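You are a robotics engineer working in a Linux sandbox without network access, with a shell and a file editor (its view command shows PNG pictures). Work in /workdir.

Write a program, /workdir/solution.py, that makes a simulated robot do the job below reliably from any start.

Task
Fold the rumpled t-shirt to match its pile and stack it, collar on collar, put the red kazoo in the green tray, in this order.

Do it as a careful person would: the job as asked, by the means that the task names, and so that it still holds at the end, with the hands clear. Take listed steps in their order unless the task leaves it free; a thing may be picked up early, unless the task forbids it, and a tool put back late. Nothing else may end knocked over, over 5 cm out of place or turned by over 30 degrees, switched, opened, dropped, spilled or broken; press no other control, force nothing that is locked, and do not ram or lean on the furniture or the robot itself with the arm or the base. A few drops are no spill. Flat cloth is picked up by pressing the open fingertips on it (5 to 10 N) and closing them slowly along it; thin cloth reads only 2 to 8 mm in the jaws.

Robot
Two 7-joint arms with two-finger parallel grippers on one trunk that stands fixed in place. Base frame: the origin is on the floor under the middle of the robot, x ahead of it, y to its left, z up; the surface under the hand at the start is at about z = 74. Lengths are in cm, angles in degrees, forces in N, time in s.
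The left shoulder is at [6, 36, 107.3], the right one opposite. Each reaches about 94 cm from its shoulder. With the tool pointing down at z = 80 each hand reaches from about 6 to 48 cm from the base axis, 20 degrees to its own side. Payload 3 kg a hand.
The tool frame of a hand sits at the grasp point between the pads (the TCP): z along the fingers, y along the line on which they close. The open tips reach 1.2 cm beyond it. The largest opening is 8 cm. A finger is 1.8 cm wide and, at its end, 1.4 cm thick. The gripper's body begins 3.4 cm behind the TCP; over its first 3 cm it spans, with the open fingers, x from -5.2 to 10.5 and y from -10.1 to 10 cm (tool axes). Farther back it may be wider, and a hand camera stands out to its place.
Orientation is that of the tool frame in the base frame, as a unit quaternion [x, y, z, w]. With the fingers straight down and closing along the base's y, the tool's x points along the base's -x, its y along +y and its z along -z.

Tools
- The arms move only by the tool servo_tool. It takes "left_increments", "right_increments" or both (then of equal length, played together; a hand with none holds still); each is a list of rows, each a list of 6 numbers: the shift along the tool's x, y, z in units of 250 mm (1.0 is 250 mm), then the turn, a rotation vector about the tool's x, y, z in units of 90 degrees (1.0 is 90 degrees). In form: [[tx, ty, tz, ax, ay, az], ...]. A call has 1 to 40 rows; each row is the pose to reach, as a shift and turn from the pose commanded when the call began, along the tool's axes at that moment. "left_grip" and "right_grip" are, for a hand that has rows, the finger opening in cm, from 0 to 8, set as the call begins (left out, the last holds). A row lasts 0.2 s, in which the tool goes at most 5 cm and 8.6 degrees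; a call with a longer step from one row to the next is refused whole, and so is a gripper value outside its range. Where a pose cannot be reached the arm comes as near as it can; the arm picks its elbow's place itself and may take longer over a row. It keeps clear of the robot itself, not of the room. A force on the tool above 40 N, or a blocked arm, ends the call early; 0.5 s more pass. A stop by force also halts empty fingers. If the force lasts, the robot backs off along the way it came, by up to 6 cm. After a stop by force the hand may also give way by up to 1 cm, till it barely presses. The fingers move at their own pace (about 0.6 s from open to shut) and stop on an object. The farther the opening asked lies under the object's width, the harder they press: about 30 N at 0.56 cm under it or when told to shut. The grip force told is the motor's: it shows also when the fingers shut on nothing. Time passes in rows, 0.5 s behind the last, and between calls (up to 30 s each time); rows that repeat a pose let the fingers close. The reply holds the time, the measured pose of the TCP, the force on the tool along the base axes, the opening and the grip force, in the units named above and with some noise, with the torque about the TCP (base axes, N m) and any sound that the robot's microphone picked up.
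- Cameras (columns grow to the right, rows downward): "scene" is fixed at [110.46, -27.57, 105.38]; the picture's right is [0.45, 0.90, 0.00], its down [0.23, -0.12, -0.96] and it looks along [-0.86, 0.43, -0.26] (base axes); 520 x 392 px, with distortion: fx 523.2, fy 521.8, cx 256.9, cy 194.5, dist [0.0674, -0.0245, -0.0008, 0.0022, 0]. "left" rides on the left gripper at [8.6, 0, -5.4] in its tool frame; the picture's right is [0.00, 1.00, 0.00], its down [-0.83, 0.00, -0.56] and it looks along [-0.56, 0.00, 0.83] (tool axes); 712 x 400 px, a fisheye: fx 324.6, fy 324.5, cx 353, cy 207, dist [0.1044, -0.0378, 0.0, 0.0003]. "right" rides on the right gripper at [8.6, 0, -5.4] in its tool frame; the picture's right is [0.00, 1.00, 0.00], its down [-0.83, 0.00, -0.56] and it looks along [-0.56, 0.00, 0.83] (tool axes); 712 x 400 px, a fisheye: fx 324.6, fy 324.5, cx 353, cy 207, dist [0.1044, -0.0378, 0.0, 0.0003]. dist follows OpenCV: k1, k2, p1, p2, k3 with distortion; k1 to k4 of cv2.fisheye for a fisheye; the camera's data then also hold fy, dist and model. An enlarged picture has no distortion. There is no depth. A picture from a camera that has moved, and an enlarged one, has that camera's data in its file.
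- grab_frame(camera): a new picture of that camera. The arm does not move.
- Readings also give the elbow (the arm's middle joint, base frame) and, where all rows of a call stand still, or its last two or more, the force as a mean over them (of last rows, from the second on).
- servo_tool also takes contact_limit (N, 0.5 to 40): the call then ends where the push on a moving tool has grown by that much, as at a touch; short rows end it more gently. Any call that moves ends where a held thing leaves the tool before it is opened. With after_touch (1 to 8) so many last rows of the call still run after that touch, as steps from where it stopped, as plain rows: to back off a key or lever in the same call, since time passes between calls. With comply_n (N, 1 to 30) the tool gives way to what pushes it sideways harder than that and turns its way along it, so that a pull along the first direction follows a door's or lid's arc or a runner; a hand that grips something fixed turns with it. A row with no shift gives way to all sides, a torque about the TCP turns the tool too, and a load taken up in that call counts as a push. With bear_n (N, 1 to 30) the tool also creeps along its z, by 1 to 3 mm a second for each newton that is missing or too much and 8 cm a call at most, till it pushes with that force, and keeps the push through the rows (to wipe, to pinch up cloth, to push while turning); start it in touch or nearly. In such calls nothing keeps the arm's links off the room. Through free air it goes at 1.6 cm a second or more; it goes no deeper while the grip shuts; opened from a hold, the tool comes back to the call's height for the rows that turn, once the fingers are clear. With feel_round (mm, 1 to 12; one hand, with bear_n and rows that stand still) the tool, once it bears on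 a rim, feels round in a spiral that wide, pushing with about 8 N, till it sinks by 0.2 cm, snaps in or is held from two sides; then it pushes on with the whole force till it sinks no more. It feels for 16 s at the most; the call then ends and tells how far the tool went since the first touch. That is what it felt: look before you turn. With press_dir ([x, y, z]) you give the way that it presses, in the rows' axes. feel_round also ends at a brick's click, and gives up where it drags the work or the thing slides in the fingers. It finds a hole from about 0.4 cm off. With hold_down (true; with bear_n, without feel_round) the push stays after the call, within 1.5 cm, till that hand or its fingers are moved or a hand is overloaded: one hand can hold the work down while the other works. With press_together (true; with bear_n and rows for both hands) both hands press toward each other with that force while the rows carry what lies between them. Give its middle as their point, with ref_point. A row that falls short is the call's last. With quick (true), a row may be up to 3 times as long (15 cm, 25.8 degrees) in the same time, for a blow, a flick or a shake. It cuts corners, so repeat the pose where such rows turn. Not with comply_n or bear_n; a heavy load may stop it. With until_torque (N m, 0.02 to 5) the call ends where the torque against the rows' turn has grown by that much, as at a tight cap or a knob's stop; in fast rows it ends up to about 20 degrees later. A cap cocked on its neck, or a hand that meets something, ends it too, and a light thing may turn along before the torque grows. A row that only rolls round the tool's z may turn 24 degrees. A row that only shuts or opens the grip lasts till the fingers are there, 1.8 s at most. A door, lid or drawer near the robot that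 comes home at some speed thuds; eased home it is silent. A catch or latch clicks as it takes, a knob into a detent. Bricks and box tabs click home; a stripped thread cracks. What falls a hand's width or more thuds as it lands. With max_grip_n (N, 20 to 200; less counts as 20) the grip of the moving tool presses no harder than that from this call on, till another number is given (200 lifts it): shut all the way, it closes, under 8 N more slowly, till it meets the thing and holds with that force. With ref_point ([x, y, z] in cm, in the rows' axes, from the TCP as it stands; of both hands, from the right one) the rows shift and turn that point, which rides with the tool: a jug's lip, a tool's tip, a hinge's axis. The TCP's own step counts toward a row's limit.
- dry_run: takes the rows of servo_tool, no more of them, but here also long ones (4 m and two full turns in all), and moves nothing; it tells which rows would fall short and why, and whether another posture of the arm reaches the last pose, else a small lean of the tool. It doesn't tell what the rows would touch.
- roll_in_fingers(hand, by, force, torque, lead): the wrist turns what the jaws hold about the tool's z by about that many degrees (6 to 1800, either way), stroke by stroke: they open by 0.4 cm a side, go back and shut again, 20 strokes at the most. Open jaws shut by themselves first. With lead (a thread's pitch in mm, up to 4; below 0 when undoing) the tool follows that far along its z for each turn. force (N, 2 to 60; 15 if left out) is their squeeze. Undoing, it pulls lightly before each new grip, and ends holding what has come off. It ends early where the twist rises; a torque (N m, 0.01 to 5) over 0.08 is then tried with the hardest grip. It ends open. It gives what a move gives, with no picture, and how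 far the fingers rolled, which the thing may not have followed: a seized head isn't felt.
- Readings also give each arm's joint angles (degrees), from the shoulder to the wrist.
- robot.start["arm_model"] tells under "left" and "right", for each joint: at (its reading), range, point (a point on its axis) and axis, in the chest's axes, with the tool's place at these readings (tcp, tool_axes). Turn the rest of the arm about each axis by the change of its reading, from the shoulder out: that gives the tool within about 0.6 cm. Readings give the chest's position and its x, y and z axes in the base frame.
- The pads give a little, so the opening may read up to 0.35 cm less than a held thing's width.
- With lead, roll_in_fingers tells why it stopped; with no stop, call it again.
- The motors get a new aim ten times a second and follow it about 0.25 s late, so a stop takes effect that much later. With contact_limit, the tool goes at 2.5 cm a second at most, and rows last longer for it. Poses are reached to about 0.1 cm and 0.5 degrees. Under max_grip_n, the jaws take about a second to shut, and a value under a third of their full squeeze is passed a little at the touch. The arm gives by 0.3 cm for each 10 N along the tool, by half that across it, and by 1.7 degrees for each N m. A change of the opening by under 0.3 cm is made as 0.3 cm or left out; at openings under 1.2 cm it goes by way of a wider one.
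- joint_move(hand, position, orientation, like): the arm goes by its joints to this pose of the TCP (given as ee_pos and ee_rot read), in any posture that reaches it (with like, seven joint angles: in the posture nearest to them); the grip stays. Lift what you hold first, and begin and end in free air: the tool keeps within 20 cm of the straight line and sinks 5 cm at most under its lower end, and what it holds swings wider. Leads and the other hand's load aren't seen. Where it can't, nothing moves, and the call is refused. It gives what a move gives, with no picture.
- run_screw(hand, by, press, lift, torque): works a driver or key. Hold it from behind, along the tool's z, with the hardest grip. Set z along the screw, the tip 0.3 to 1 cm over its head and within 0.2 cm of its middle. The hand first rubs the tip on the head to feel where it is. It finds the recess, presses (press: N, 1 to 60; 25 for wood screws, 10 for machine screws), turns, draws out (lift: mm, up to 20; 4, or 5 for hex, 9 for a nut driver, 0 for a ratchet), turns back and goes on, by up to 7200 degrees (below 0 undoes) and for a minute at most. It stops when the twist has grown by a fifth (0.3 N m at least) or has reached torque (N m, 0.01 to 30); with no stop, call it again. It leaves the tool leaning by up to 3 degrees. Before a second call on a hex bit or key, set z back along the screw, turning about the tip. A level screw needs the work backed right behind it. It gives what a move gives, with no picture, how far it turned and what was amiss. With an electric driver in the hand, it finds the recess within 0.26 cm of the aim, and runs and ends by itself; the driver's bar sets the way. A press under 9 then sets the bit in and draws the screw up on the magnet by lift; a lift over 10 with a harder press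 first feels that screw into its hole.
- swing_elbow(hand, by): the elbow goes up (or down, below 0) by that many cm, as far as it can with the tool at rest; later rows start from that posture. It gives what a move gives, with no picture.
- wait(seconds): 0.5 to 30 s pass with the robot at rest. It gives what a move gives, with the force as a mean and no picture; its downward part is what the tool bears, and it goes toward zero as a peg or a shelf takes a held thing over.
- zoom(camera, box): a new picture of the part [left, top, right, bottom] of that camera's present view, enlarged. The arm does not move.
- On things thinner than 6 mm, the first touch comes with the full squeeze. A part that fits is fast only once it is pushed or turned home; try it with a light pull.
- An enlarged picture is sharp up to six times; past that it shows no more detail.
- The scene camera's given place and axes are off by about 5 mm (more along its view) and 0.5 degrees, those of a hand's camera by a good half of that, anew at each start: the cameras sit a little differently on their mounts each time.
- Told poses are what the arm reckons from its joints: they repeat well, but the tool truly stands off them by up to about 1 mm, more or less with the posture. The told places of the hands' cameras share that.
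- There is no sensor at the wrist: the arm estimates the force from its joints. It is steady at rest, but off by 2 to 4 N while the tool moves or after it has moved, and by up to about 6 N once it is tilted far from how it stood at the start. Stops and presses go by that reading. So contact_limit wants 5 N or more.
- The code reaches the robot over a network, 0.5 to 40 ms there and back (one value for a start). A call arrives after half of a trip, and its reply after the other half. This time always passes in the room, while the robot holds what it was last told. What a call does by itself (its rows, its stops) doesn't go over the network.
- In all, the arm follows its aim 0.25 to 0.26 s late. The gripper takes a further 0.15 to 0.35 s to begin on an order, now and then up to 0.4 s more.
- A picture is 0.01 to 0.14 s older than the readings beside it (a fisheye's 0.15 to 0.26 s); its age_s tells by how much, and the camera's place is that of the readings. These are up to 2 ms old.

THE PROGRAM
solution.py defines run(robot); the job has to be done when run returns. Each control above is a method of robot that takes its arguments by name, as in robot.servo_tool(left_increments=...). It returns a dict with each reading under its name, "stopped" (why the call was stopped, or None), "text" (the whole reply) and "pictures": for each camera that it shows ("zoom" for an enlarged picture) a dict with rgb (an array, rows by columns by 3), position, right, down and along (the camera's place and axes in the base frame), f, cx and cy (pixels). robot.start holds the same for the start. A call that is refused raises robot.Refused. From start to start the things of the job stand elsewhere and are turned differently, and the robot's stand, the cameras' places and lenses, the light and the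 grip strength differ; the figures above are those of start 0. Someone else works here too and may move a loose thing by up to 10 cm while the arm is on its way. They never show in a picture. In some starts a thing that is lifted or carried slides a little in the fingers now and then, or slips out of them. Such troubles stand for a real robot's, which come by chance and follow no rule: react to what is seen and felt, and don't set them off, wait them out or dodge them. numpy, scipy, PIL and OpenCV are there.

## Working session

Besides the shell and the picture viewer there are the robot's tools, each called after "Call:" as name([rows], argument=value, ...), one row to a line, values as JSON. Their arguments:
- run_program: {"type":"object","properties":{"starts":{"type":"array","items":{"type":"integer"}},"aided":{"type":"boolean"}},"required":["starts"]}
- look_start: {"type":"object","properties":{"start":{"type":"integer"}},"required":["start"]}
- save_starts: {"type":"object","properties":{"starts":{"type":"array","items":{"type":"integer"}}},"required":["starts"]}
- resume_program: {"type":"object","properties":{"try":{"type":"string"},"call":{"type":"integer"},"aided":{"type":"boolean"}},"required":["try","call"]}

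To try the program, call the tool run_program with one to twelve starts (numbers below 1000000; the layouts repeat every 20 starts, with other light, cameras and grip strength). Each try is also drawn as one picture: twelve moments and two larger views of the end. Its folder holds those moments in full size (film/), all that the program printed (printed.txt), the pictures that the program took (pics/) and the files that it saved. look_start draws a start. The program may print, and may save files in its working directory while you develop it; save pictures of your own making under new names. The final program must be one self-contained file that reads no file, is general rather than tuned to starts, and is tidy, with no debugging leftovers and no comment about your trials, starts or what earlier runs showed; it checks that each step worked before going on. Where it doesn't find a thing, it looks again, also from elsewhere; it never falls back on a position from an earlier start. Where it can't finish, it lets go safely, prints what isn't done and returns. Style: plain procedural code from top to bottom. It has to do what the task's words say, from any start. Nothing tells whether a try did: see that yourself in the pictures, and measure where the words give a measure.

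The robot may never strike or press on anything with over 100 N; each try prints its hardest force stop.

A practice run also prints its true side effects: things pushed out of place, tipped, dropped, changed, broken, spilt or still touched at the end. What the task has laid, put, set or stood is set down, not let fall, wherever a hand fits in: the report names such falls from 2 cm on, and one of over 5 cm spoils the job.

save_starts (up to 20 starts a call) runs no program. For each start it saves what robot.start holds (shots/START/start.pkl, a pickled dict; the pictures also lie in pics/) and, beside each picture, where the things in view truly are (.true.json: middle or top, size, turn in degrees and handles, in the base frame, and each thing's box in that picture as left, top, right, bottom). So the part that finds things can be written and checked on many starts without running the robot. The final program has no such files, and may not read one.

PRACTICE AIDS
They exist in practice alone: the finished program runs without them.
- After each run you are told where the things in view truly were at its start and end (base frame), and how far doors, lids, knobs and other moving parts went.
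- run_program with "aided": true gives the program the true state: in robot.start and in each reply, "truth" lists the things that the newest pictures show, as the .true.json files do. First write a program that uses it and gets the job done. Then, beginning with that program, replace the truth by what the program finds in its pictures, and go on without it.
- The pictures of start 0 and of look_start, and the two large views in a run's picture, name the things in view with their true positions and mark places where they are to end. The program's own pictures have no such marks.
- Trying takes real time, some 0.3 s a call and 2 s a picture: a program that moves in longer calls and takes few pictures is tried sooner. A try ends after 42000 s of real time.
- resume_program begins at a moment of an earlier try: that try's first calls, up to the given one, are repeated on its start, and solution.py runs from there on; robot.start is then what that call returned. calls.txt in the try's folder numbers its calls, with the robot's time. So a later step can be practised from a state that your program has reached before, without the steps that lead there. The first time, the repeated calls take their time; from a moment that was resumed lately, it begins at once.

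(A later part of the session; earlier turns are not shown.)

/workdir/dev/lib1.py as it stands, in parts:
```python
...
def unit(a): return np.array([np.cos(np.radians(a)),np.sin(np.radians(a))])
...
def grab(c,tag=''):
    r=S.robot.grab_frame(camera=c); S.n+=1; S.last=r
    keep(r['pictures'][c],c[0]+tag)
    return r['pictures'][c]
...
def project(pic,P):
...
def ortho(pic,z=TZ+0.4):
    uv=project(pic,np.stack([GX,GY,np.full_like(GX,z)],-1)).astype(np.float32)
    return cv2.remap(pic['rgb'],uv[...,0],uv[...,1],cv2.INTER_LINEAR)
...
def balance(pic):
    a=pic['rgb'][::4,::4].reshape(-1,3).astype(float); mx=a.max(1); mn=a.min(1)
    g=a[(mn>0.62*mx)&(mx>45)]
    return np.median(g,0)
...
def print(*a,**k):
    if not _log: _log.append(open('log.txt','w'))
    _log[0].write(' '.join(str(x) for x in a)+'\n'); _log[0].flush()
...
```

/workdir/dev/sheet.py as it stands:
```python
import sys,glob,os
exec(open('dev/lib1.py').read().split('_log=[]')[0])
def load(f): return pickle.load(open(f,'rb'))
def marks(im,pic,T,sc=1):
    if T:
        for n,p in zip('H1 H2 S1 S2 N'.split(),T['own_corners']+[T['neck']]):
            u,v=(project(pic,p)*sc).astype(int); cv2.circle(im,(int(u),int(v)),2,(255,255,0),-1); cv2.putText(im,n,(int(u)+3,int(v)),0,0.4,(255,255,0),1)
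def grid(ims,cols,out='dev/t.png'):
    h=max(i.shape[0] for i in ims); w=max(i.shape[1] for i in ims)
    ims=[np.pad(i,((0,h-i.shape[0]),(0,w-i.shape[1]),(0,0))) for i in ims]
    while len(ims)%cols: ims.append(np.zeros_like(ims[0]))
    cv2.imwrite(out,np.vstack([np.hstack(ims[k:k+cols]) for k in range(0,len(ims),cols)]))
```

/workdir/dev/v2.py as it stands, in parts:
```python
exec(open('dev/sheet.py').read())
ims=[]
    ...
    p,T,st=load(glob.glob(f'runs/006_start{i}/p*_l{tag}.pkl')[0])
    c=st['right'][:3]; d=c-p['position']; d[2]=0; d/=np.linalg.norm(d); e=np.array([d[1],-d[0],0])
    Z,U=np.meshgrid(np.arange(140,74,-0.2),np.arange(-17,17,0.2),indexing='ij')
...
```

```bash
cd /workdir; ls runs/006_start0; cat runs/006_start0/log.txt; cat runs/006_start0/printed.txt | tail -20; python3 - <<'E'
import cv2,glob,numpy as np
exec(open('dev/sheet.py').read())
ims=[]
for s in (0,1,2,4,5,7,8,10,11,14):
    f=glob.glob(f'runs/006_start{s}/p*zlay4.pkl')
    if not f: continue
    pic,T,H=load(f[0]); im=np.clip(pic['rgb'][:,:,::-1]*1.3,0,255).astype(np.uint8).copy(); im=cv2.resize(im,(400,400)); marks(im,pic,T,400/712); cv2.putText(im,str(s),(5,20),0,0.7,(255,255,255),2); ims.append(im)
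grid(ims,4)
E
```

```text
calls.txt
film
film.png
log.txt
m_1.png
m_2.png
m_3.png
m_4.png
m_5.png
p01_rsurvey.pkl
p02_rheap.pkl
p03_lhang1.pkl
p04_rlay1.pkl
p05_lhang2.pkl
p06_llay2.pkl
p07_slay2.pkl
p08_sdiag.pkl
p09_ldiag.pkl
p10_rdiag.pkl
p11_rlay3.pkl
p12_zlay3.pkl
p13_spair.pkl
p14_lpair.pkl
p15_rpair.pkl
p16_rlay4.pkl
p17_zlay4.pkl
p18_send.pkl
pics
printed.txt
solution.py
variant shake True slow False w 4
[1] t=1.8 n6 real 5 l:[38.0, 38.0, 107.9] e[-0.02, -0.01, -0.06],0.1 F[0.6, -0.4, -0.3] g8.0/0.0 r:[52.0, -14.0, 120.0] e[-0.02, 0.0, -0.03],0.4 F[1.0, 0.5, 1.1] g8.0/0.1  
  TRUTH start H [[56.6, -5.3, 74.2], [47.7, -7.8, 74.2]] S [[44.9, -10.6, 74.1], [62.9, -7.5, 74.1]] N [51.8, -21.4, 74.2] open 0.2 top 81.3
centre 53.0 -12.0 53.5
[3] t=3.6 n5 real 4 r:[58.4, -11.7, 107.9] e[0.01, -0.0, -0.06],0.0 F[0.8, 1.0, 3.0] g8.0/0.0  
[5] t=6.5 n11 real 95 r:[50.7, -21.7, 75.4] e[0.0, -0.0, 0.12],0.1 F[-0.5, 0.0, 5.6] g4.0/0.0  
[6] t=9.2 n4 real 212 r:[50.8, -21.7, 75.4] e[0.04, 0.01, 0.16],0.3 F[0.2, -2.7, 6.6] g0.47/30.3  
[7] t=12.4 n12 real 250 l:[37.0, 34.0, 102.9] e[0.03, 0.01, -0.08],0.3 F[-2.1, -0.5, -0.7] g8.0/0.0 r:[63.0, -6.0, 134.0] e[0.01, -0.05, -0.03],0.3 F[-0.7, -1.8, -1.4] g0.43/29.8  
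[8] t=14.6 n8 real 131 r:[62.8, -6.0, 134.2] e[-0.16, -0.03, 0.22],0.3 F[-1.8, -2.3, 1.0] g0.43/30.6  
  TRUTH hang1 H [[66.1, -7.2, 95.9], [70.2, -8.2, 99.5]] S [[61.8, -3.2, 119.2], [62.5, -5.0, 111.3]] N [63.7, -6.1, 133.6] open 0.1 top 136.6
[10] t=18.6 n17 real 213 r:[36.5, -22.4, 78.0] e[-0.12, -0.02, 0.05],0.3 F[-0.5, -0.8, 0.5] g0.43/29.6  
[11] t=22.1 n10 real 192 r:[54.9, -12.0, 115.9] e[-0.1, -0.01, -0.06],0.2 F[0.9, 0.2, 2.4] g5.95/0.0  
  TRUTH lay1 H [[58.4, -13.3, 74.2], [62.8, -13.7, 74.9]] S [[36.1, -19.1, 74.1], [43.5, -18.3, 74.1]] N [36.5, -22.4, 78.2] open 0.27 top 82.1
[13] t=24.9 n11 real 81 r:[60.8, -13.4, 75.7] e[0.07, 0.03, 0.36],0.4 F[-2.2, -2.2, 9.3] g3.94/0.4  
[14] t=31.1 n4 real 249 r:[60.8, -13.3, 75.7] e[0.08, 0.08, 0.32],0.2 F[-1.1, -1.7, 7.0] g0.62/12.9  
[15] t=34.9 n12 real 114 l:[37.0, 38.0, 102.9] e[-0.01, 0.0, -0.08],0.4 F[-3.2, -1.6, 0.1] g8.0/0.0 r:[53.0, -1.9, 137.8] e[0.05, 0.06, -0.15],0.2 F[-0.8, -0.9, 0.4] g0.53/29.8  
[16] t=37.8 n8 real 63 r:[53.0, -2.0, 138.0] e[0.01, 0.05, 0.01],0.3 F[-0.5, -1.0, 0.2] g0.53/29.9  
  TRUTH hang2 H [[56.5, 5.9, 113.8], [55.1, -2.6, 136.5]] S [[48.1, 4.6, 108.3], [55.1, -5.7, 92.9]] N [47.2, 3.8, 99.9] open 0.12 top 138.8
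[18] t=41.8 n17 real 95 l:[53.0, 4.0, 108.0] e[0.01, 0.0, -0.02],0.3 F[0.7, -1.6, -1.2] g8.0/0.1 r:[52.9, -34.0, 98.0] e[-0.1, 0.0, -0.03],0.3 F[0.5, -0.1, -0.4] g0.53/30.7  
  TRUTH lay2 H [[54.3, -26.2, 77.8], [54.8, -34.7, 96.3]] S [[46.3, -20.2, 78.3], [55.8, -16.8, 74.2]] N [47.1, -15.5, 74.4] open 0.21 top 98.8
[21] t=44.9 n12 real 87 l:[46.4, -17.9, 75.7] e[0.11, -0.07, 0.36],0.6 F[0.0, -1.0, 6.2] g4.0/0.0  
[22] t=51.1 n4 real 210 l:[46.4, -17.9, 75.7] e[0.13, -0.12, 0.39],0.3 F[2.9, -1.8, 7.0] g0.62/11.6  
[23] t=53.5 n9 real 87 l:[44.9, 6.9, 116.0] e[-0.14, -0.13, 0.01],0.3 F[-0.6, -10.8, -0.8] g0.47/30.0 r:[44.9, -30.7, 116.1] e[-0.1, 0.33, 0.12],0.3 F[-0.2, 7.5, 1.7] g0.5/29.6  
[24] t=55.0 n14 real 45 l:[44.8, 7.8, 116.0] e[-0.25, -13.22, 0.04],0.7 F[-0.4, -11.2, -2.4] g0.47/30.5 r:[44.9, -31.6, 116.2] e[-0.12, 13.42, 0.16],0.8 F[0.1, 7.4, 1.0] g0.47/30.1 stopped in row 3 (right hand): the force on the tool changed by as much as was asked; the commanded pose now lies on the row's lin 
stretched 39.36
[25] t=57.3 n9 real 63 l:[45.2, 6.3, 116.0] e[0.24, 0.16, 0.05],0.5 F[-0.8, -3.9, -2.1] g0.47/30.0 r:[45.1, -30.5, 115.9] e[0.08, -0.28, -0.07],0.8 F[0.6, 1.6, 0.4] g0.47/30.0  
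  TRUTH diag H [[45.4, -27.2, 92.2], [46.0, -28.8, 114.5]] S [[48.7, -8.0, 101.6], [45.6, 6.8, 92.4]] N [45.4, 9.1, 114.5] open 0.16 top 116.5
[29] t=60.8 n14 real 113 l:[71.2, 6.8, 77.6] e[0.17, 0.57, 0.14],0.4 F[-0.4, -6.0, -1.2] g0.47/30.0 r:[71.2, -30.8, 77.7] e[0.25, -0.65, 0.17],0.8 F[-1.7, 3.6, 0.7] g0.47/30.4  
[30] t=65.0 n12 real 76 l:[48.0, 30.4, 108.1] e[-0.02, 0.35, 0.1],0.4 F[-0.6, 0.5, -1.1] g6.01/0.1 r:[55.3, -12.4, 121.7] e[0.3, -0.38, -0.3],0.9 F[0.5, 1.5, 1.2] g6.01/0.1  
  TRUTH lay3 H [[53.5, -28.1, 74.2], [75.0, -30.2, 75.5]] S [[64.5, -7.3, 74.1], [52.9, 5.9, 74.1]] N [71.9, 9.2, 75.5] open 0.54 top 78.5
[33] t=68.3 n13 real 21 l:[53.4, 2.6, 75.7] e[0.33, 0.56, 0.36],0.6 F[-1.9, -0.8, 10.1] g4.03/0.1 r:[73.8, -30.9, 75.2] e[0.26, -1.04, -0.06],0.9 F[0.0, -0.7, 2.1] g4.03/0.0  
[34] t=69.7 n4 real 28 l:[53.4, 2.6, 75.7] e[0.38, 0.55, 0.29],0.8 F[0.8, -0.8, 10.1] g0.62/12.6 r:[73.8, -30.8, 75.2] e[0.28, -1.0, 0.07],1.0 F[0.7, -0.2, 4.7] g0.25/30.7  
[35] t=72.5 n11 real 76 l:[61.2, 7.3, 123.9] e[0.25, 0.35, -0.06],0.8 F[-1.1, -2.3, -1.7] g0.5/29.9 r:[61.0, -31.4, 123.8] e[0.04, -0.4, -0.17],1.0 F[-0.3, -1.7, -0.4] g0.25/30.2  
[36] t=74.6 n13 real 56 l:[61.2, 10.2, 124.0] e[0.2, -8.81, -0.05],0.8 F[-0.5, -2.8, 0.0] g0.5/30.5 r:[61.0, -34.3, 123.9] e[-0.01, 8.73, -0.09],1.1 F[0.2, 2.0, 0.9] g0.25/30.4 stopped in row 4 (right hand): the force on the tool changed by as much as was asked; the commanded pose now lies on the row's lin 
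stretched 44.46 37.9245498466982
[37] t=77.1 n9 real 49 l:[61.1, 9.0, 122.0] e[0.07, -0.02, -0.01],0.2 F[-0.9, -2.5, -1.1] g0.5/30.1 r:[61.0, -33.1, 122.0] e[0.04, -0.07, 0.0],0.4 F[0.2, -0.9, 0.6] g0.25/30.3  
  TRUTH pair H [[58.9, -14.6, 102.1], [60.9, -33.5, 122.5]] S [[59.9, -23.9, 95.2], [61.2, 10.0, 118.6]] N [62.3, 0.2, 102.2] open 0.15 top 124.2
[41] t=82.6 n21 real 99 l:[32.1, 9.1, 77.0] e[0.08, 0.11, -0.05],0.4 F[0.8, -0.7, 0.3] g0.5/30.0 r:[32.0, -33.2, 77.0] e[0.05, -0.2, 0.0],0.2 F[0.8, 0.4, 1.4] g0.25/30.1  
[42] t=89.1 n12 real 62 l:[48.2, 30.1, 108.0] e[0.19, 0.1, 0.02],0.3 F[0.0, -2.0, 0.9] g5.98/0.0 r:[54.9, -12.0, 122.0] e[-0.09, -0.02, -0.02],0.5 F[0.4, -0.9, 2.6] g6.01/0.1  
  TRUTH lay4 H [[47.9, -14.2, 74.2], [24.1, -30.7, 70.8]] S [[55.3, -24.6, 74.4], [33.6, 10.5, 74.1]] N [50.6, 0.1, 74.2] open 0.58 top 77.3
```

View /workdir/dev/t.png

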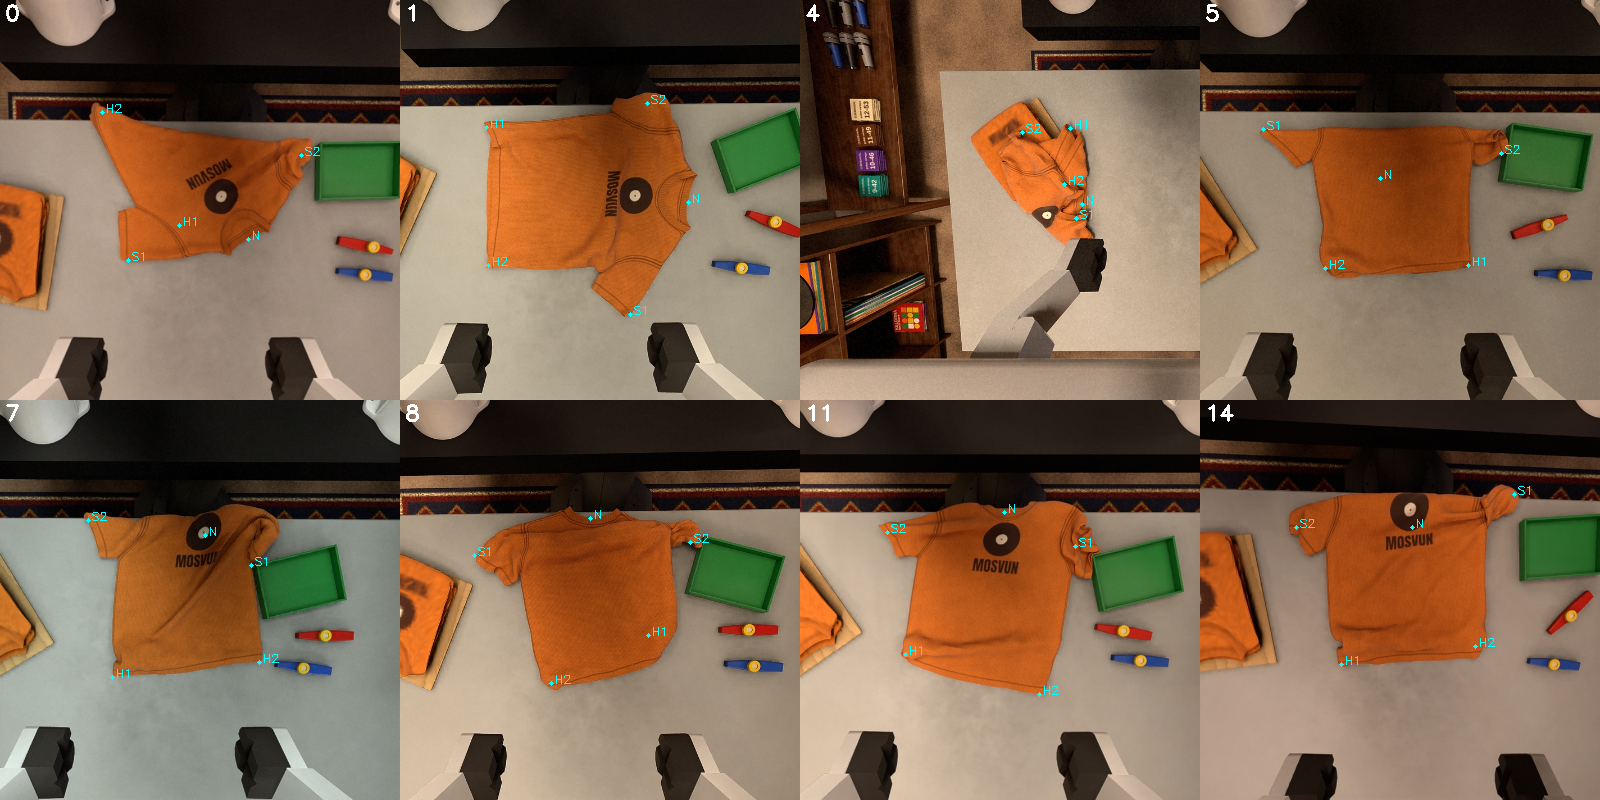

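View /workdir/start0/pics/000_scene.png

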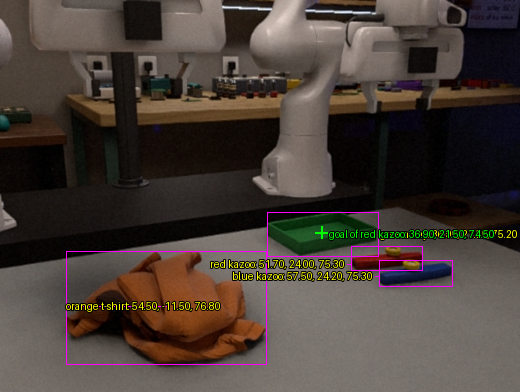

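```bash
cd /workdir; python3 - <<'E'
import cv2,glob,numpy as np
exec(open('dev/sheet.py').read())
ims=[]
for s in (0,1,2,3,4,5,6,7,8,10,11,14):
    f=glob.glob(f'runs/006_start{s}/p*zlay3.pkl')
    if not f: continue
    pic,T,H=load(f[0]); im=np.clip(pic['rgb'][:,:,::-1]*1.3,0,255).astype(np.uint8).copy(); im=cv2.resize(im,(400,400)); marks(im,pic,T,400/712); cv2.putText(im,str(s),(5,20),0,0.7,(255,255,255),2); ims.append(im)
grid(ims,4)
ims=[]
for s in (0,1,2,3,4,5,6,7,8,10,11,14):
    f=glob.glob(f'runs/006_start{s}/p01*.pkl')
    pic,T,H=load(f[0]); im=ortho(pic,76); im=np.clip(im[:,:,::-1]*1.3,0,255).astype(np.uint8)[20:280,40:560].copy(); cv2.putText(im,str(s),(5,20),0,0.7,(255,255,255),2); ims.append(im)
grid(ims,3,'dev/t2.png')
E
```

```text
(no output)
```

View /workdir/dev/t.png

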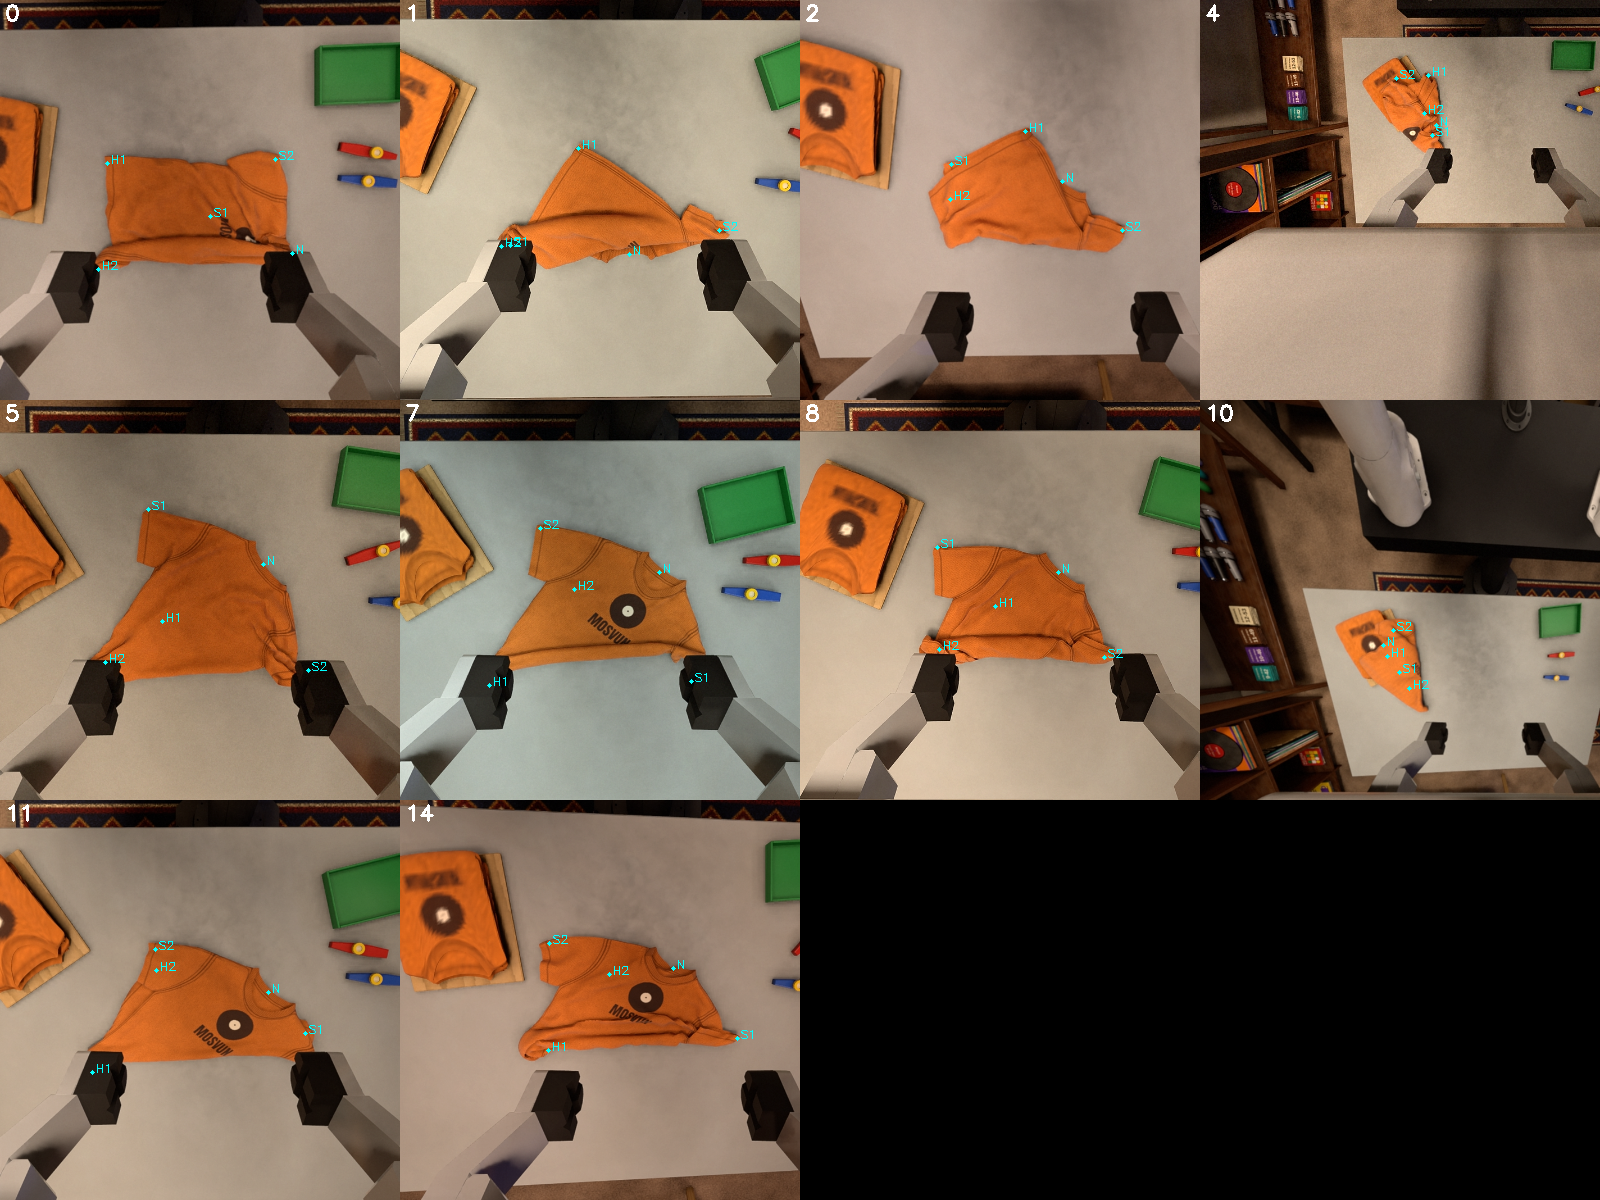

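View /workdir/dev/t2.png

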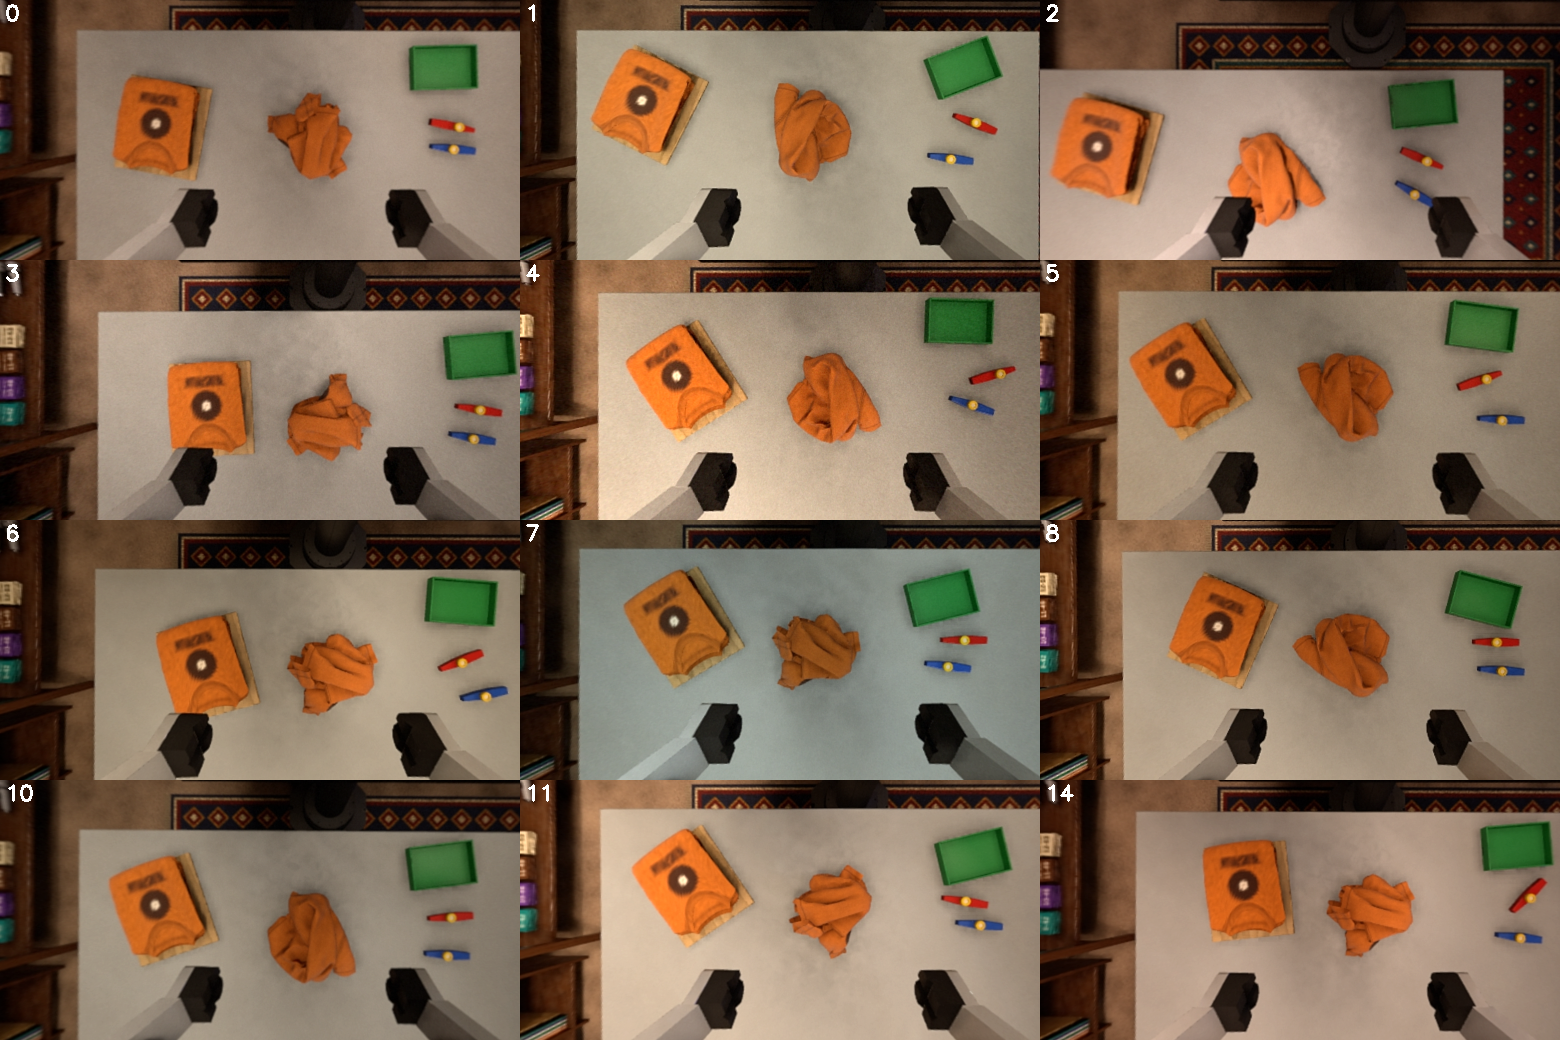

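```bash
cd /workdir; sed -n 14,26p runs/006_start4/log.txt | cut -c1-330; head -c 1500 runs/006_start0/calls.txt; grep -n "stop" runs/006_start0/calls.txt | head -3 | cut -c1-600; python3 - <<'E'
import cv2,glob,numpy as np,json
exec(open('dev/sheet.py').read())
ims=[]
for s in (0,1,5,7,8,11,14):
    f=glob.glob(f'runs/006_start{s}/p*spair.pkl')
    if not f: continue
    pic,T,H=load(f[0]); im=np.clip(pic['rgb'][:,:,::-1]*1.3,0,255).astype(np.uint8).copy(); marks(im,pic,T); cv2.putText(im,str(s),(5,20),0,0.7,(255,255,255),2); ims.append(im)
pic,T,H=load(glob.glob(f'runs/006_start1/p*lpair.pkl')[0]); ims.append(cv2.resize(pic['rgb'][:,:,::-1],(520,292)))
pic,T,H=load(glob.glob(f'runs/006_start1/p*rpair.pkl')[0]); ims.append(cv2.resize(pic['rgb'][:,:,::-1],(520,292)))
grid(ims,3)
for s in range(20):
    st=pickle.load(open(f'shots/{s}/start.pkl','rb')); p=st['pictures']['scene']; print(s,np.round(p['position']),np.round(p['along'],2),round(p['f']))
print(st['arm_model']['right'])
E
```

```text
[13] t=25.3 n11 real 85 r:[51.7, -2.6, 75.6] e[0.05, 0.05, 0.3],0.3 F[0.1, 0.4, 7.2] g4.0/0.1  
[14] t=28.8 n4 real 176 r:[51.7, -2.7, 75.6] e[0.08, 0.02, 0.29],0.2 F[1.9, 0.2, 8.7] g0.46/41.6  
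[15] t=31.7 n11 real 116 l:[37.7, 38.8, 103.0] e[-0.04, -0.02, 0.02],0.3 F[-0.8, -0.7, -1.8] g8.0/0.1 r:[53.8, -1.1, 138.0] e[0.02, -0.01, -0.01],0.1 F[0.8, 1.3, 0.1] g0.43/42.1  
[16] t=33.8 n8 real 58 r:[53.6, -1.2, 138.2] e[-0.1, -0.04, 0.2],0.1 F[1.1, -0.1, 0.3] g0.43/41.8  
  TRUTH hang2 H [[59.9, 1.6, 102.6], [54.0, 2.3, 119.8]] S [[53.2, -0.4, 131.4], [48.9, 3.0, 104.7]] N [54.8, 5.7, 128.6] open 0.12 top 139.3
[18] t=38.5 n17 real 128 l:[53.7, 4.9, 108.0] e[-0.04, -0.0, -0.02],0.4 F[0.6, 0.6, -2.5] g8.0/0.1 r:[53.8, -33.0, 98.0] e[0.01, 0.1, -0.03],0.2 F[2.1, 1.1, 0.5] g0.43/42.3  
  TRUTH lay2 H [[58.0, -20.3, 74.2], [53.2, -30.7, 79.6]] S [[52.8, -32.6, 91.3], [46.9, -20.1, 75.1]] N [55.2, -28.0, 88.4] open 0.19 top 99.4
[21] t=40.2 n12 real 45 l:[55.8, -17.6, 86.6] e[-0.34, 3.82, 11.35],10.9 F[-0.3, 0.3, -0.9] g4.0/0.1  
[22] t=41.6 n6 real 37 l:[55.8, -17.4, 75.3] e[0.03, 0.24, 0.24],1.0 F[-0.8, 0.4, 2.0] g0.94/2.8 stopped in row 5 (left hand): the force on the tool passed its limit at 40 N (the readings are from after the stop); the commanded 
[23] t=45.0 n9 real 105 l:[45.7, 8.0, 115.9] e[-0.05, 0.12, -0.09],0.2 F[-0.5, 0.2, 0.1] g0.0/0.2 r:[45.8, -30.1, 115.9] e[0.02, -0.02, -0.09],0.2 F[1.2, 0.8, 1.1] g0.44/42.2  
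[24] t=51.1 n14 real 183 l:[45.7, 22.0, 115.8] e[-0.01, 0.09, -0.16],0.2 F[-0.8, -0.9, 0.2] g0.0/0.1 r:[45.8, -44.1, 115.9] e[0.0, 0.03, -0.1],0.2 F[1.1, 1.3, 1.1] g0.44/41.8  
stretched 66.0
[25] t=53.5 n9 real 75 l:[45.8, 20.4, 115.9] e[0.03, 0.05, -0.1],0.2 F[0.4, -0.7, 0.1] g0.0/0.2 r:[45.7, -42.6, 115.9] e[-0.05, -0.02, -0.08],0.2 F[2.2, 0.3, -0.2] g0.44/42.3  
1 1.8 s servo_tool
2 1.8 s grab_frame
3 3.6 s servo_tool
4 3.6 s grab_frame
5 6.5 s servo_tool
6 9.2 s servo_tool
7 12.4 s servo_tool
8 14.6 s servo_tool
9 14.6 s grab_frame
10 18.6 s servo_tool
11 22.1 s servo_tool
12 22.1 s grab_frame
13 24.9 s servo_tool
14 31.1 s servo_tool
15 34.9 s servo_tool
16 37.8 s servo_tool
17 37.8 s grab_frame
18 41.8 s servo_tool
19 41.8 s grab_frame
20 41.9 s grab_frame
21 44.9 s servo_tool
22 51.1 s servo_tool
23 53.5 s servo_tool
24 55.0 s servo_tool
25 57.3 s servo_tool
26 57.3 s grab_frame
27 57.4 s grab_frame
28 57.4 s grab_frame
29 60.8 s servo_tool
30 65.0 s servo_tool
31 65.0 s grab_frame
32 65.1 s zoom
33 68.3 s servo_tool
34 69.7 s servo_tool
35 72.5 s servo_tool
36 74.6 s servo_tool
37 77.1 s servo_tool
38 77.1 s grab_frame
39 77.2 s grab_frame
40 77.2 s grab_frame
41 82.6 s servo_tool
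42 89.1 s servo_tool
43 89.2 s grab_frame
44 89.3 s zoom
45 89.4 s grab_frame
0 [110. -28. 105.] [-0.86  0.43 -0.26] 523
1 [ 18. -68. 123.] [ 0.3   0.86 -0.41] 490
2 [ -1.  86. 133.] [ 0.47 -0.8  -0.38] 523
3 [ 24.  84. 118.] [ 0.22 -0.88 -0.43] 523
4 [ 29. -69. 116.] [ 0.17  0.93 -0.33] 488
5 [ 34. -71. 112.] [ 0.12  0.95 -0.29] 523
6 [ 97.  62. 111.] [-0.63 -0.7  -0.34] 513
7 [ 17. -69. 118.] [ 0.32  0.88 -0.35] 523
8 [111. -26. 106.] [-0.88  0.41 -0.26] 523
9 [ 38. 126. 112.] [-0.03 -0.98 -0.22] 523
10 [ 85. -57. 119.] [-0.46  0.77 -0.43] 494
11 [ 19.  77. 122.] [ 0.26 -0.86 -0.44] 523
12 [116. -12. 116.] [-0.89  0.24 -0.38] 485
13 [  35. -109.  124.] [ 0.11  0.95 -0.3 ] 523
14 [ 93. -86. 122.] [-0.43  0.85 -0.31] 523
15 [ 98. -39. 108.] [-0.75  0.58 -0.31] 516
16 [  6. -73. 114.] [ 0.53  0.8  -0.28] 523
17 [  2.  71. 120.] [ 0.55 -0.74 -0.39] 523
18 [ 91.  62. 118.] [-0.58 -0.69 -0.43] 523
19 [ 21. -73. 106.] [ 0.34  0.92 -0.2 ] 497
{'at': [15.29, -6.16, 5.21, 145.03, 0.84, 41.1, 19.86], 'range': [[-164.0, 164.0], [-99.0, 99.0], [-164.0, 164.0], [6.0, 174.0], [-164.0, 164.0], [-33.0, 179.0], [-209.0, 119.0]], 'point': [[6.0, -36.0, 0.0], [6.0, -36.0, 0.0], [2.73, -36.89, 31.42], [10.41, -34.02, 32.3], [39.97, -23.23, 8.79], [39.97, -23.23, 8.79], [48.25, -20.24, -1.91]], 'axis': [[0.0, 0.0, 1.0], [-0.2637, 0.9646, 0.0], [-0.1036, -0.0283, 0.9942], [-0.3497, 0.9368, -0.0098], [0.6186, 0.2231, -0.7534], [-0.3393, 0.9407, -0.0001], [0.0002, 0.0, -1.0]], 'slides': [False, False, False, False, False, False, False], 'tcp': [48.25, -20.24, -11.91], 'tool_axes': [[-1.0, 0.0005, -0.0002], [0.0005, 1.0, 0.0], [0.0002, 0.0, -1.0]]}
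```

View /workdir/dev/t.png

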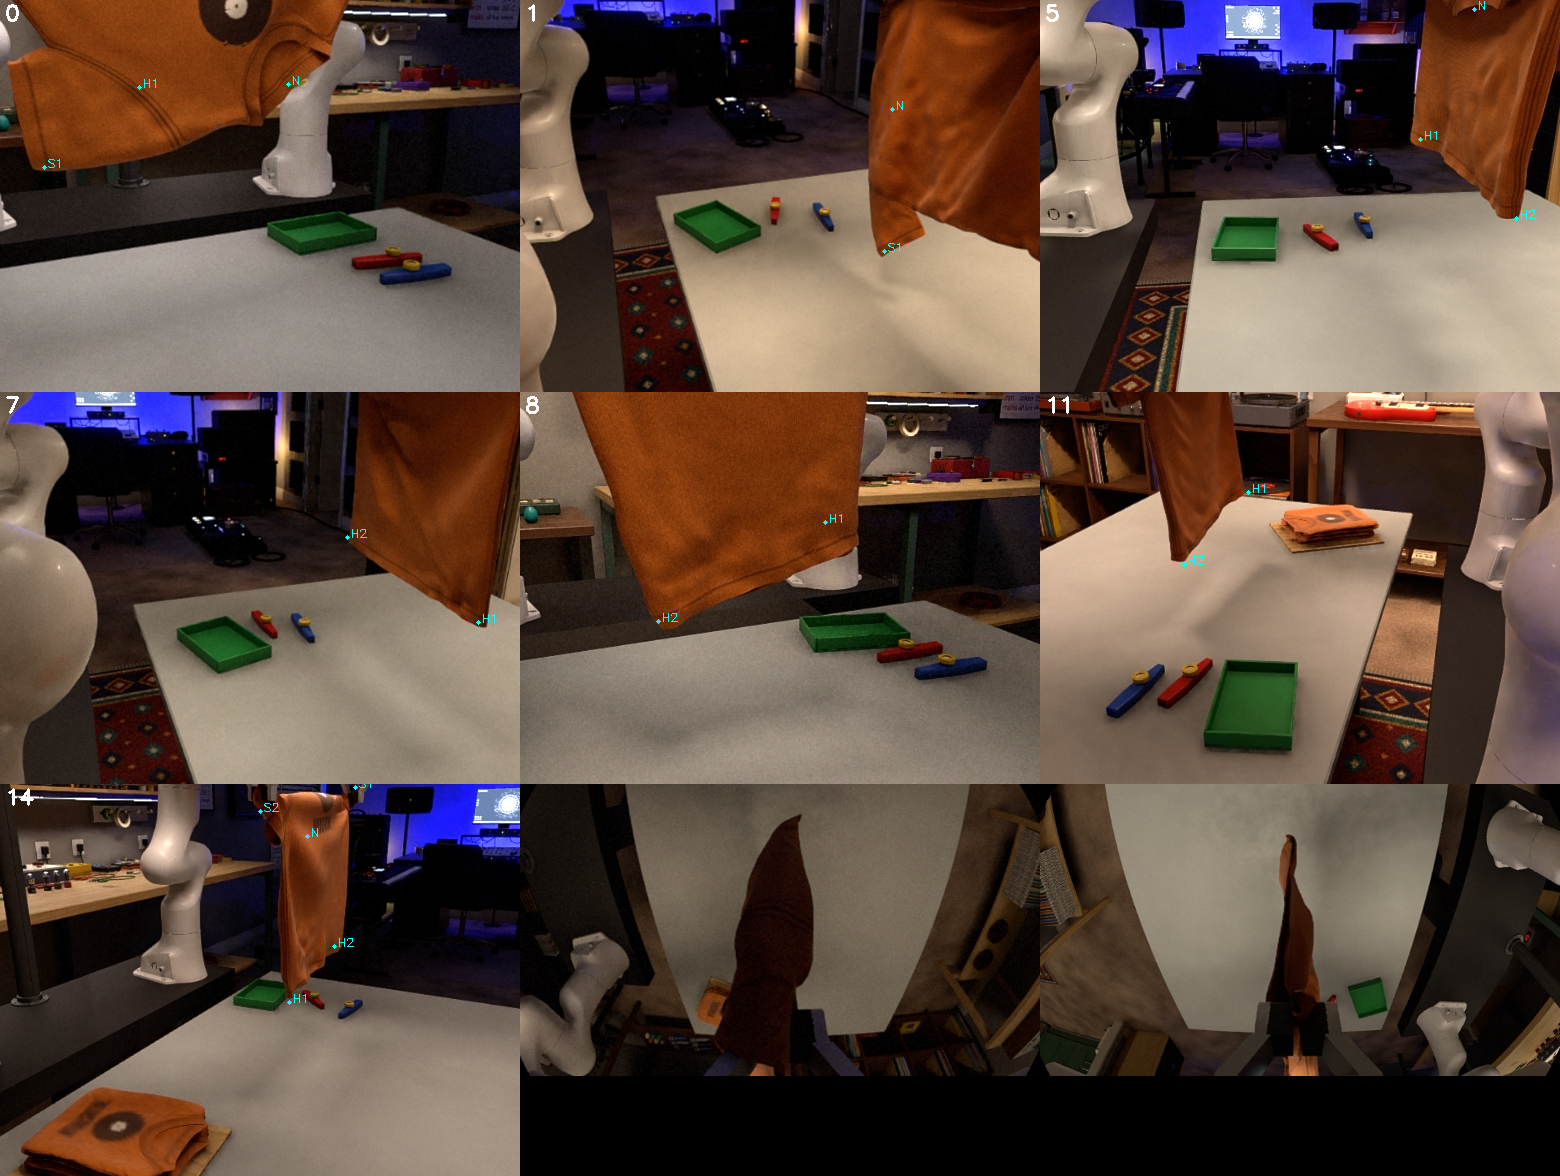

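```bash
cd /workdir; grep -n "bear_n\|dry_run" dev/*.py | head; for f in runs/002_start3 runs/003_start0 runs/004_start1; do echo == $f; grep -n "bear_n" $f/solution.py | head -3; head -c 2500 $f/printed.txt; done; python3 - <<'E'
import pickle,json,numpy as np
st=pickle.load(open('shots/0/start.pkl','rb')); print(st['arm_model']['left']['range'], st['arm_model']['left']['axis'],st['arm_model']['left']['at']); print(st.keys())
E
```

```text
dev/e1.py:18:    r=go(right=(None,None),hold=6,grip=0,bear_n=7); print(r['text'])
== runs/002_start3
== runs/003_start0
97:    r=go(right=(None,None),hold=6,grip=0,bear_n=7); print(r['text'])
/workdir/runs/003_start0 ['.link', 'solution.py', 'printed.txt', 'pics']
['Refused', '_answer', '_n', 'start']
[1] t=3.1 real 10.6 l:[34.99, 30.0, 109.93] F[1.5, -0.4, -1.2] g8.0 r:[45.0, -47.88, 100.01] F[1.1, 0.4, 2.1] g8.0 
time_s: 3.1
left_ee_pos: [34.99, 30.0, 109.93]
left_ee_rot: [0.0, 0.985, 0.001, -0.171]
left_ft_force: [1.5, -0.4, -1.2]
left_torque: [-0.2, 0.06, -0.08]
left_finger_gap: 8.0
left_finger_force: 0.1
left_joint angles: [6.7, -33.7, 2.4, 144.3, 4.1, 89.0, 7.7]
left_elbow: [-4.6, 36.9, 138.19]
right_ee_pos: [45.0, -47.88, 100.01]
right_ee_rot: [0.001, 0.956, -0.001, -0.293]
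right_ft_force: [1.1, 0.4, 2.1]
right_torque: [0.03, -0.02, 0.01]
right_finger_gap: 8.0
right_finger_force: 0.0
right_joint angles: [1.5, 1.5, -14.8, 125.8, -7.2, 86.1, -10.7]
right_elbow: [14.91, -37.91, 138.71]
left joints allow a turn about the tool's z of: [280.0, -180.0]
right joints allow a turn about the tool's z of: [130.0, -190.0]
chest position: [-0.0, -0.01, 107.3]
chest axes: [[1.0, 0.0, 0.0], [0.0, 1.0, 0.0], [0.0, 0.0, 1.0]]
dict_keys([])
[{'name': 'orange t-shirt', 'centre': [54.5, -11.5, 76.8], 'corners': [[62.7, -2.8, 75.2], [43.5, -9.4, 75.1], [49.1, -22.9, 74.7], [64.4, -12.5, 77.8]], 'top_z': 81.3, 'own_corners': [[56.6, -5.3, 74.2], [47.7, -7.8, 74.2], [44.9, -10.6, 74.1], [62.9, -7.5, 74.1]], 'lies_open': 0.2, 'neck': [51.8, -21.4, 74.2]}, {'name': 'red kazoo', 'centre': [51.7, 24.0, 75.3], 'size': [11.2, 2.3, 2.7], 'yaw': 79.0, 'tilt': 0, 'foot_top_z': [74.0, 76.7]}, {'name': 'green tray', 'top': [36.9, 21.5, 74.5], 'size': [15.0, 10.0], 'yaw': -88.0}, {'name': 'folded orange t-shirt', 'centre': [51.6, -49.2, 77.9], 'size': [18.9, 22.9, 2.1], 'yaw': -99.0, 'tilt': 0, 'foot_top_z': [76.9, 78.9]}, {'name': 'folded orange t-shirt', 'centre': [52.1, -49.9, 75.8], 'size': [18.9, 22.9, 2.1], 'yaw': -102.0, 'tilt': 0, 'foot_top_z': [74.8, 76.9]}, {'name': 'shirt board', 'centre': [52.2, -49.7, 74.4], 'size': [21.0, 24.0, 0.8], 'yaw': -100.0, 'tilt': 0, 'foot_top_z': [74.0, 74.8]}, {'name': 'green tray', 'centre': [36.9, 21.5, 75.2], 'size': [16.0, 11.0, 2.5], 'yaw': -88.0, 'tilt': 0, 'foot_top_z': [74.0, 76.5]}, {'name': 'blue kazoo', 'centre': [57.5, 24.2, 75.3], 'size': [11.2, 2.3, 2.7], 'yaw': -96.0, 'tilt': 0, 'foot_top_z': [74.0, 76.7]}]
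grab 2.615074396133423 taken dict_keys(['stopped', 'text', 'taken', 'truth', 'pictures'])
zoom 2.3203585147857666 {'position': array([ 40.81, -47.92, 109.42]), 'right': array([ 8.e-04,  1.e+00, -5.e-04]), 'down': == runs/004_start1
T0 49421.16201210022
[1] t=1.6 real 4.4 l:[45.03, 29.98, 109.93] F[1.2, -1.7, 0.6] g8.0 r:[54.51, -18.23, 104.93] F[-0.3, 1.3, 0.5] g8.0 
T1 49432.43853735924
[[-164.0, 164.0], [-99.0, 99.0], [-164.0, 164.0], [6.0, 174.0], [-164.0, 164.0], [-33.0, 179.0], [-209.0, 119.0]] [[0.0, 0.0, -1.0], [0.1107, 0.9939, 0.0], [0.2421, -0.027, -0.9699], [0.1986, 0.9798, 0.0223], [-0.7091, 0.128, 0.6934], [0.1785, 0.9839, 0.0009], [0.0014, -0.0012, 1.0]] [6.36, -14.1, 5.26, 147.95, 1.7, 46.19, 10.11]
dict_keys(['stopped', 'text', 'time_s', 'left_ee_pos', 'left_ee_rot', 'left_ft_force', 'left_torque', 'left_finger_gap', 'left_finger_force', 'left_joint angles', 'left_elbow', 'right_ee_pos', 'right_ee_rot', 'right_ft_force', 'right_torque', 'right_finger_gap', 'right_finger_force', 'right_joint angles', 'right_elbow', 'chest position', 'chest axes', 'pictures', 'arm_model'])grep: runs/002_start3/solution.py: No such file or directory
head: cannot open 'runs/002_start3/printed.txt' for reading: No such file or directory
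```

```bash
cd /workdir; python3 - <<'E'
import cv2,glob,numpy as np,json
exec(open('dev/sheet.py').read())
for s in (0,1,2,3,4,5,6,7,8,10,11,14):
    pic,T,H=load(glob.glob(f'runs/006_start{s}/p01*.pkl')[0]); w=balance(pic)
    TT={}
    for c in ('scene','left','right'):
        for t in json.load(open(f'shots/{s}/pics/000_{c}.true.json'))['things']:
            if 'centre' in t: TT.setdefault(t['name'],t)
    a=cv2.GaussianBlur(pic['rgb'],(0,0),0.7)/w
    def col(P):
        uv=project(pic,P).round().astype(int); v=np.median(a[uv[:,1],uv[:,0]],0); return '%.2f|%.2f,%.2f'%(v[0],v[1]/v[0],v[2]/v[0])
    out=[]
    for n in ('orange t-shirt','red kazoo','blue kazoo','green tray','folded orange t-shirt','shirt board'):
        if n not in TT: out.append(n[:5]+' -'); continue
        t=TT[n]; c=np.array(t['centre'])
        if n=='shirt board':
            u=unit(t['yaw']); u=u if u[1]>0 else -u; v=np.array([-u[1],u[0]]); P=np.array([[*(c[:2]+u*10+v*k),74.8] for k in np.linspace(-9,9,12)])
        elif 'kazoo' in n:
            u=unit(t['yaw']); P=np.array([[*(c[:2]+u*k),75.5] for k in np.linspace(-4.5,4.5,12)])
        else: P=c+np.array([[i,j,0.5] for i in np.linspace(-4,4,5) for j in np.linspace(-7,7,5)])
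        out.append(n[:5]+' '+col(P))
    print(s,w,' '.join(out))
E
```

```text
0 [118. 104.  92.] orang 1.03|0.55,0.19 red k 1.21|0.21,0.14 blue  0.36|1.43,2.95 green 0.40|2.15,1.17 folde 1.19|0.54,0.17 shirt -
1 [131. 122. 106.] orang 1.04|0.56,0.21 red k 1.06|0.19,0.12 blue  0.29|1.69,3.48 green 0.32|2.40,1.27 folde - shirt -
2 [131. 115. 105.] orang 1.37|0.56,0.25 red k 0.85|0.21,0.15 blue  0.23|1.66,3.28 green 0.20|2.54,1.20 folde 1.31|0.56,0.26 shirt 0.86|0.86,0.67
3 [122. 110.  99.] orang 1.11|0.55,0.23 red k 1.05|0.17,0.10 blue  0.23|1.82,3.92 green 0.32|2.42,1.23 folde 1.25|0.55,0.20 shirt 0.91|0.81,0.58
4 [134. 119. 102.] orang 1.10|0.54,0.20 red k 0.91|0.15,0.08 blue  0.21|1.80,3.85 green 0.19|3.15,1.37 folde 1.43|0.55,0.21 shirt 0.91|0.81,0.57
5 [113. 100.  84.] orang 0.97|0.49,0.15 red k 1.15|0.20,0.12 blue  0.27|1.68,3.60 green 0.41|1.99,1.11 folde 1.27|0.53,0.18 shirt 0.92|0.78,0.51
6 [121. 110.  93.] orang 1.17|0.54,0.20 red k 1.19|0.20,0.12 blue  0.31|1.58,3.37 green 0.29|2.77,1.30 folde 1.17|0.54,0.17 shirt 0.81|0.80,0.56
7 [103. 108. 102.] orang 1.00|0.52,0.19 red k 1.14|0.30,0.23 blue  0.47|1.27,2.27 green 0.30|2.77,1.37 folde 1.30|0.55,0.20 shirt 0.89|0.78,0.51
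8 [115. 102.  88.] orang 0.95|0.53,0.17 red k 1.04|0.16,0.09 blue  0.30|1.35,2.95 green 0.26|2.82,1.26 folde 1.27|0.54,0.18 shirt 0.99|0.80,0.52
10 [110. 101.  89.] orang 1.01|0.53,0.18 red k 1.10|0.23,0.17 blue  0.28|1.60,3.37 green 0.44|1.84,1.08 folde 1.37|0.55,0.20 shirt 1.03|0.79,0.53
11 [141. 125. 109.] orang 1.06|0.55,0.22 red k 1.00|0.29,0.18 blue  0.36|1.41,2.46 green 0.29|2.48,1.23 folde 1.30|0.55,0.23 shirt 0.80|0.78,0.49
14 [130. 111.  97.] orang 1.11|0.54,0.20 red k 1.01|0.15,0.10 blue  0.25|1.69,3.63 green 0.24|2.98,1.34 folde 1.12|0.53,0.16 shirt 0.83|0.84,0.60
```

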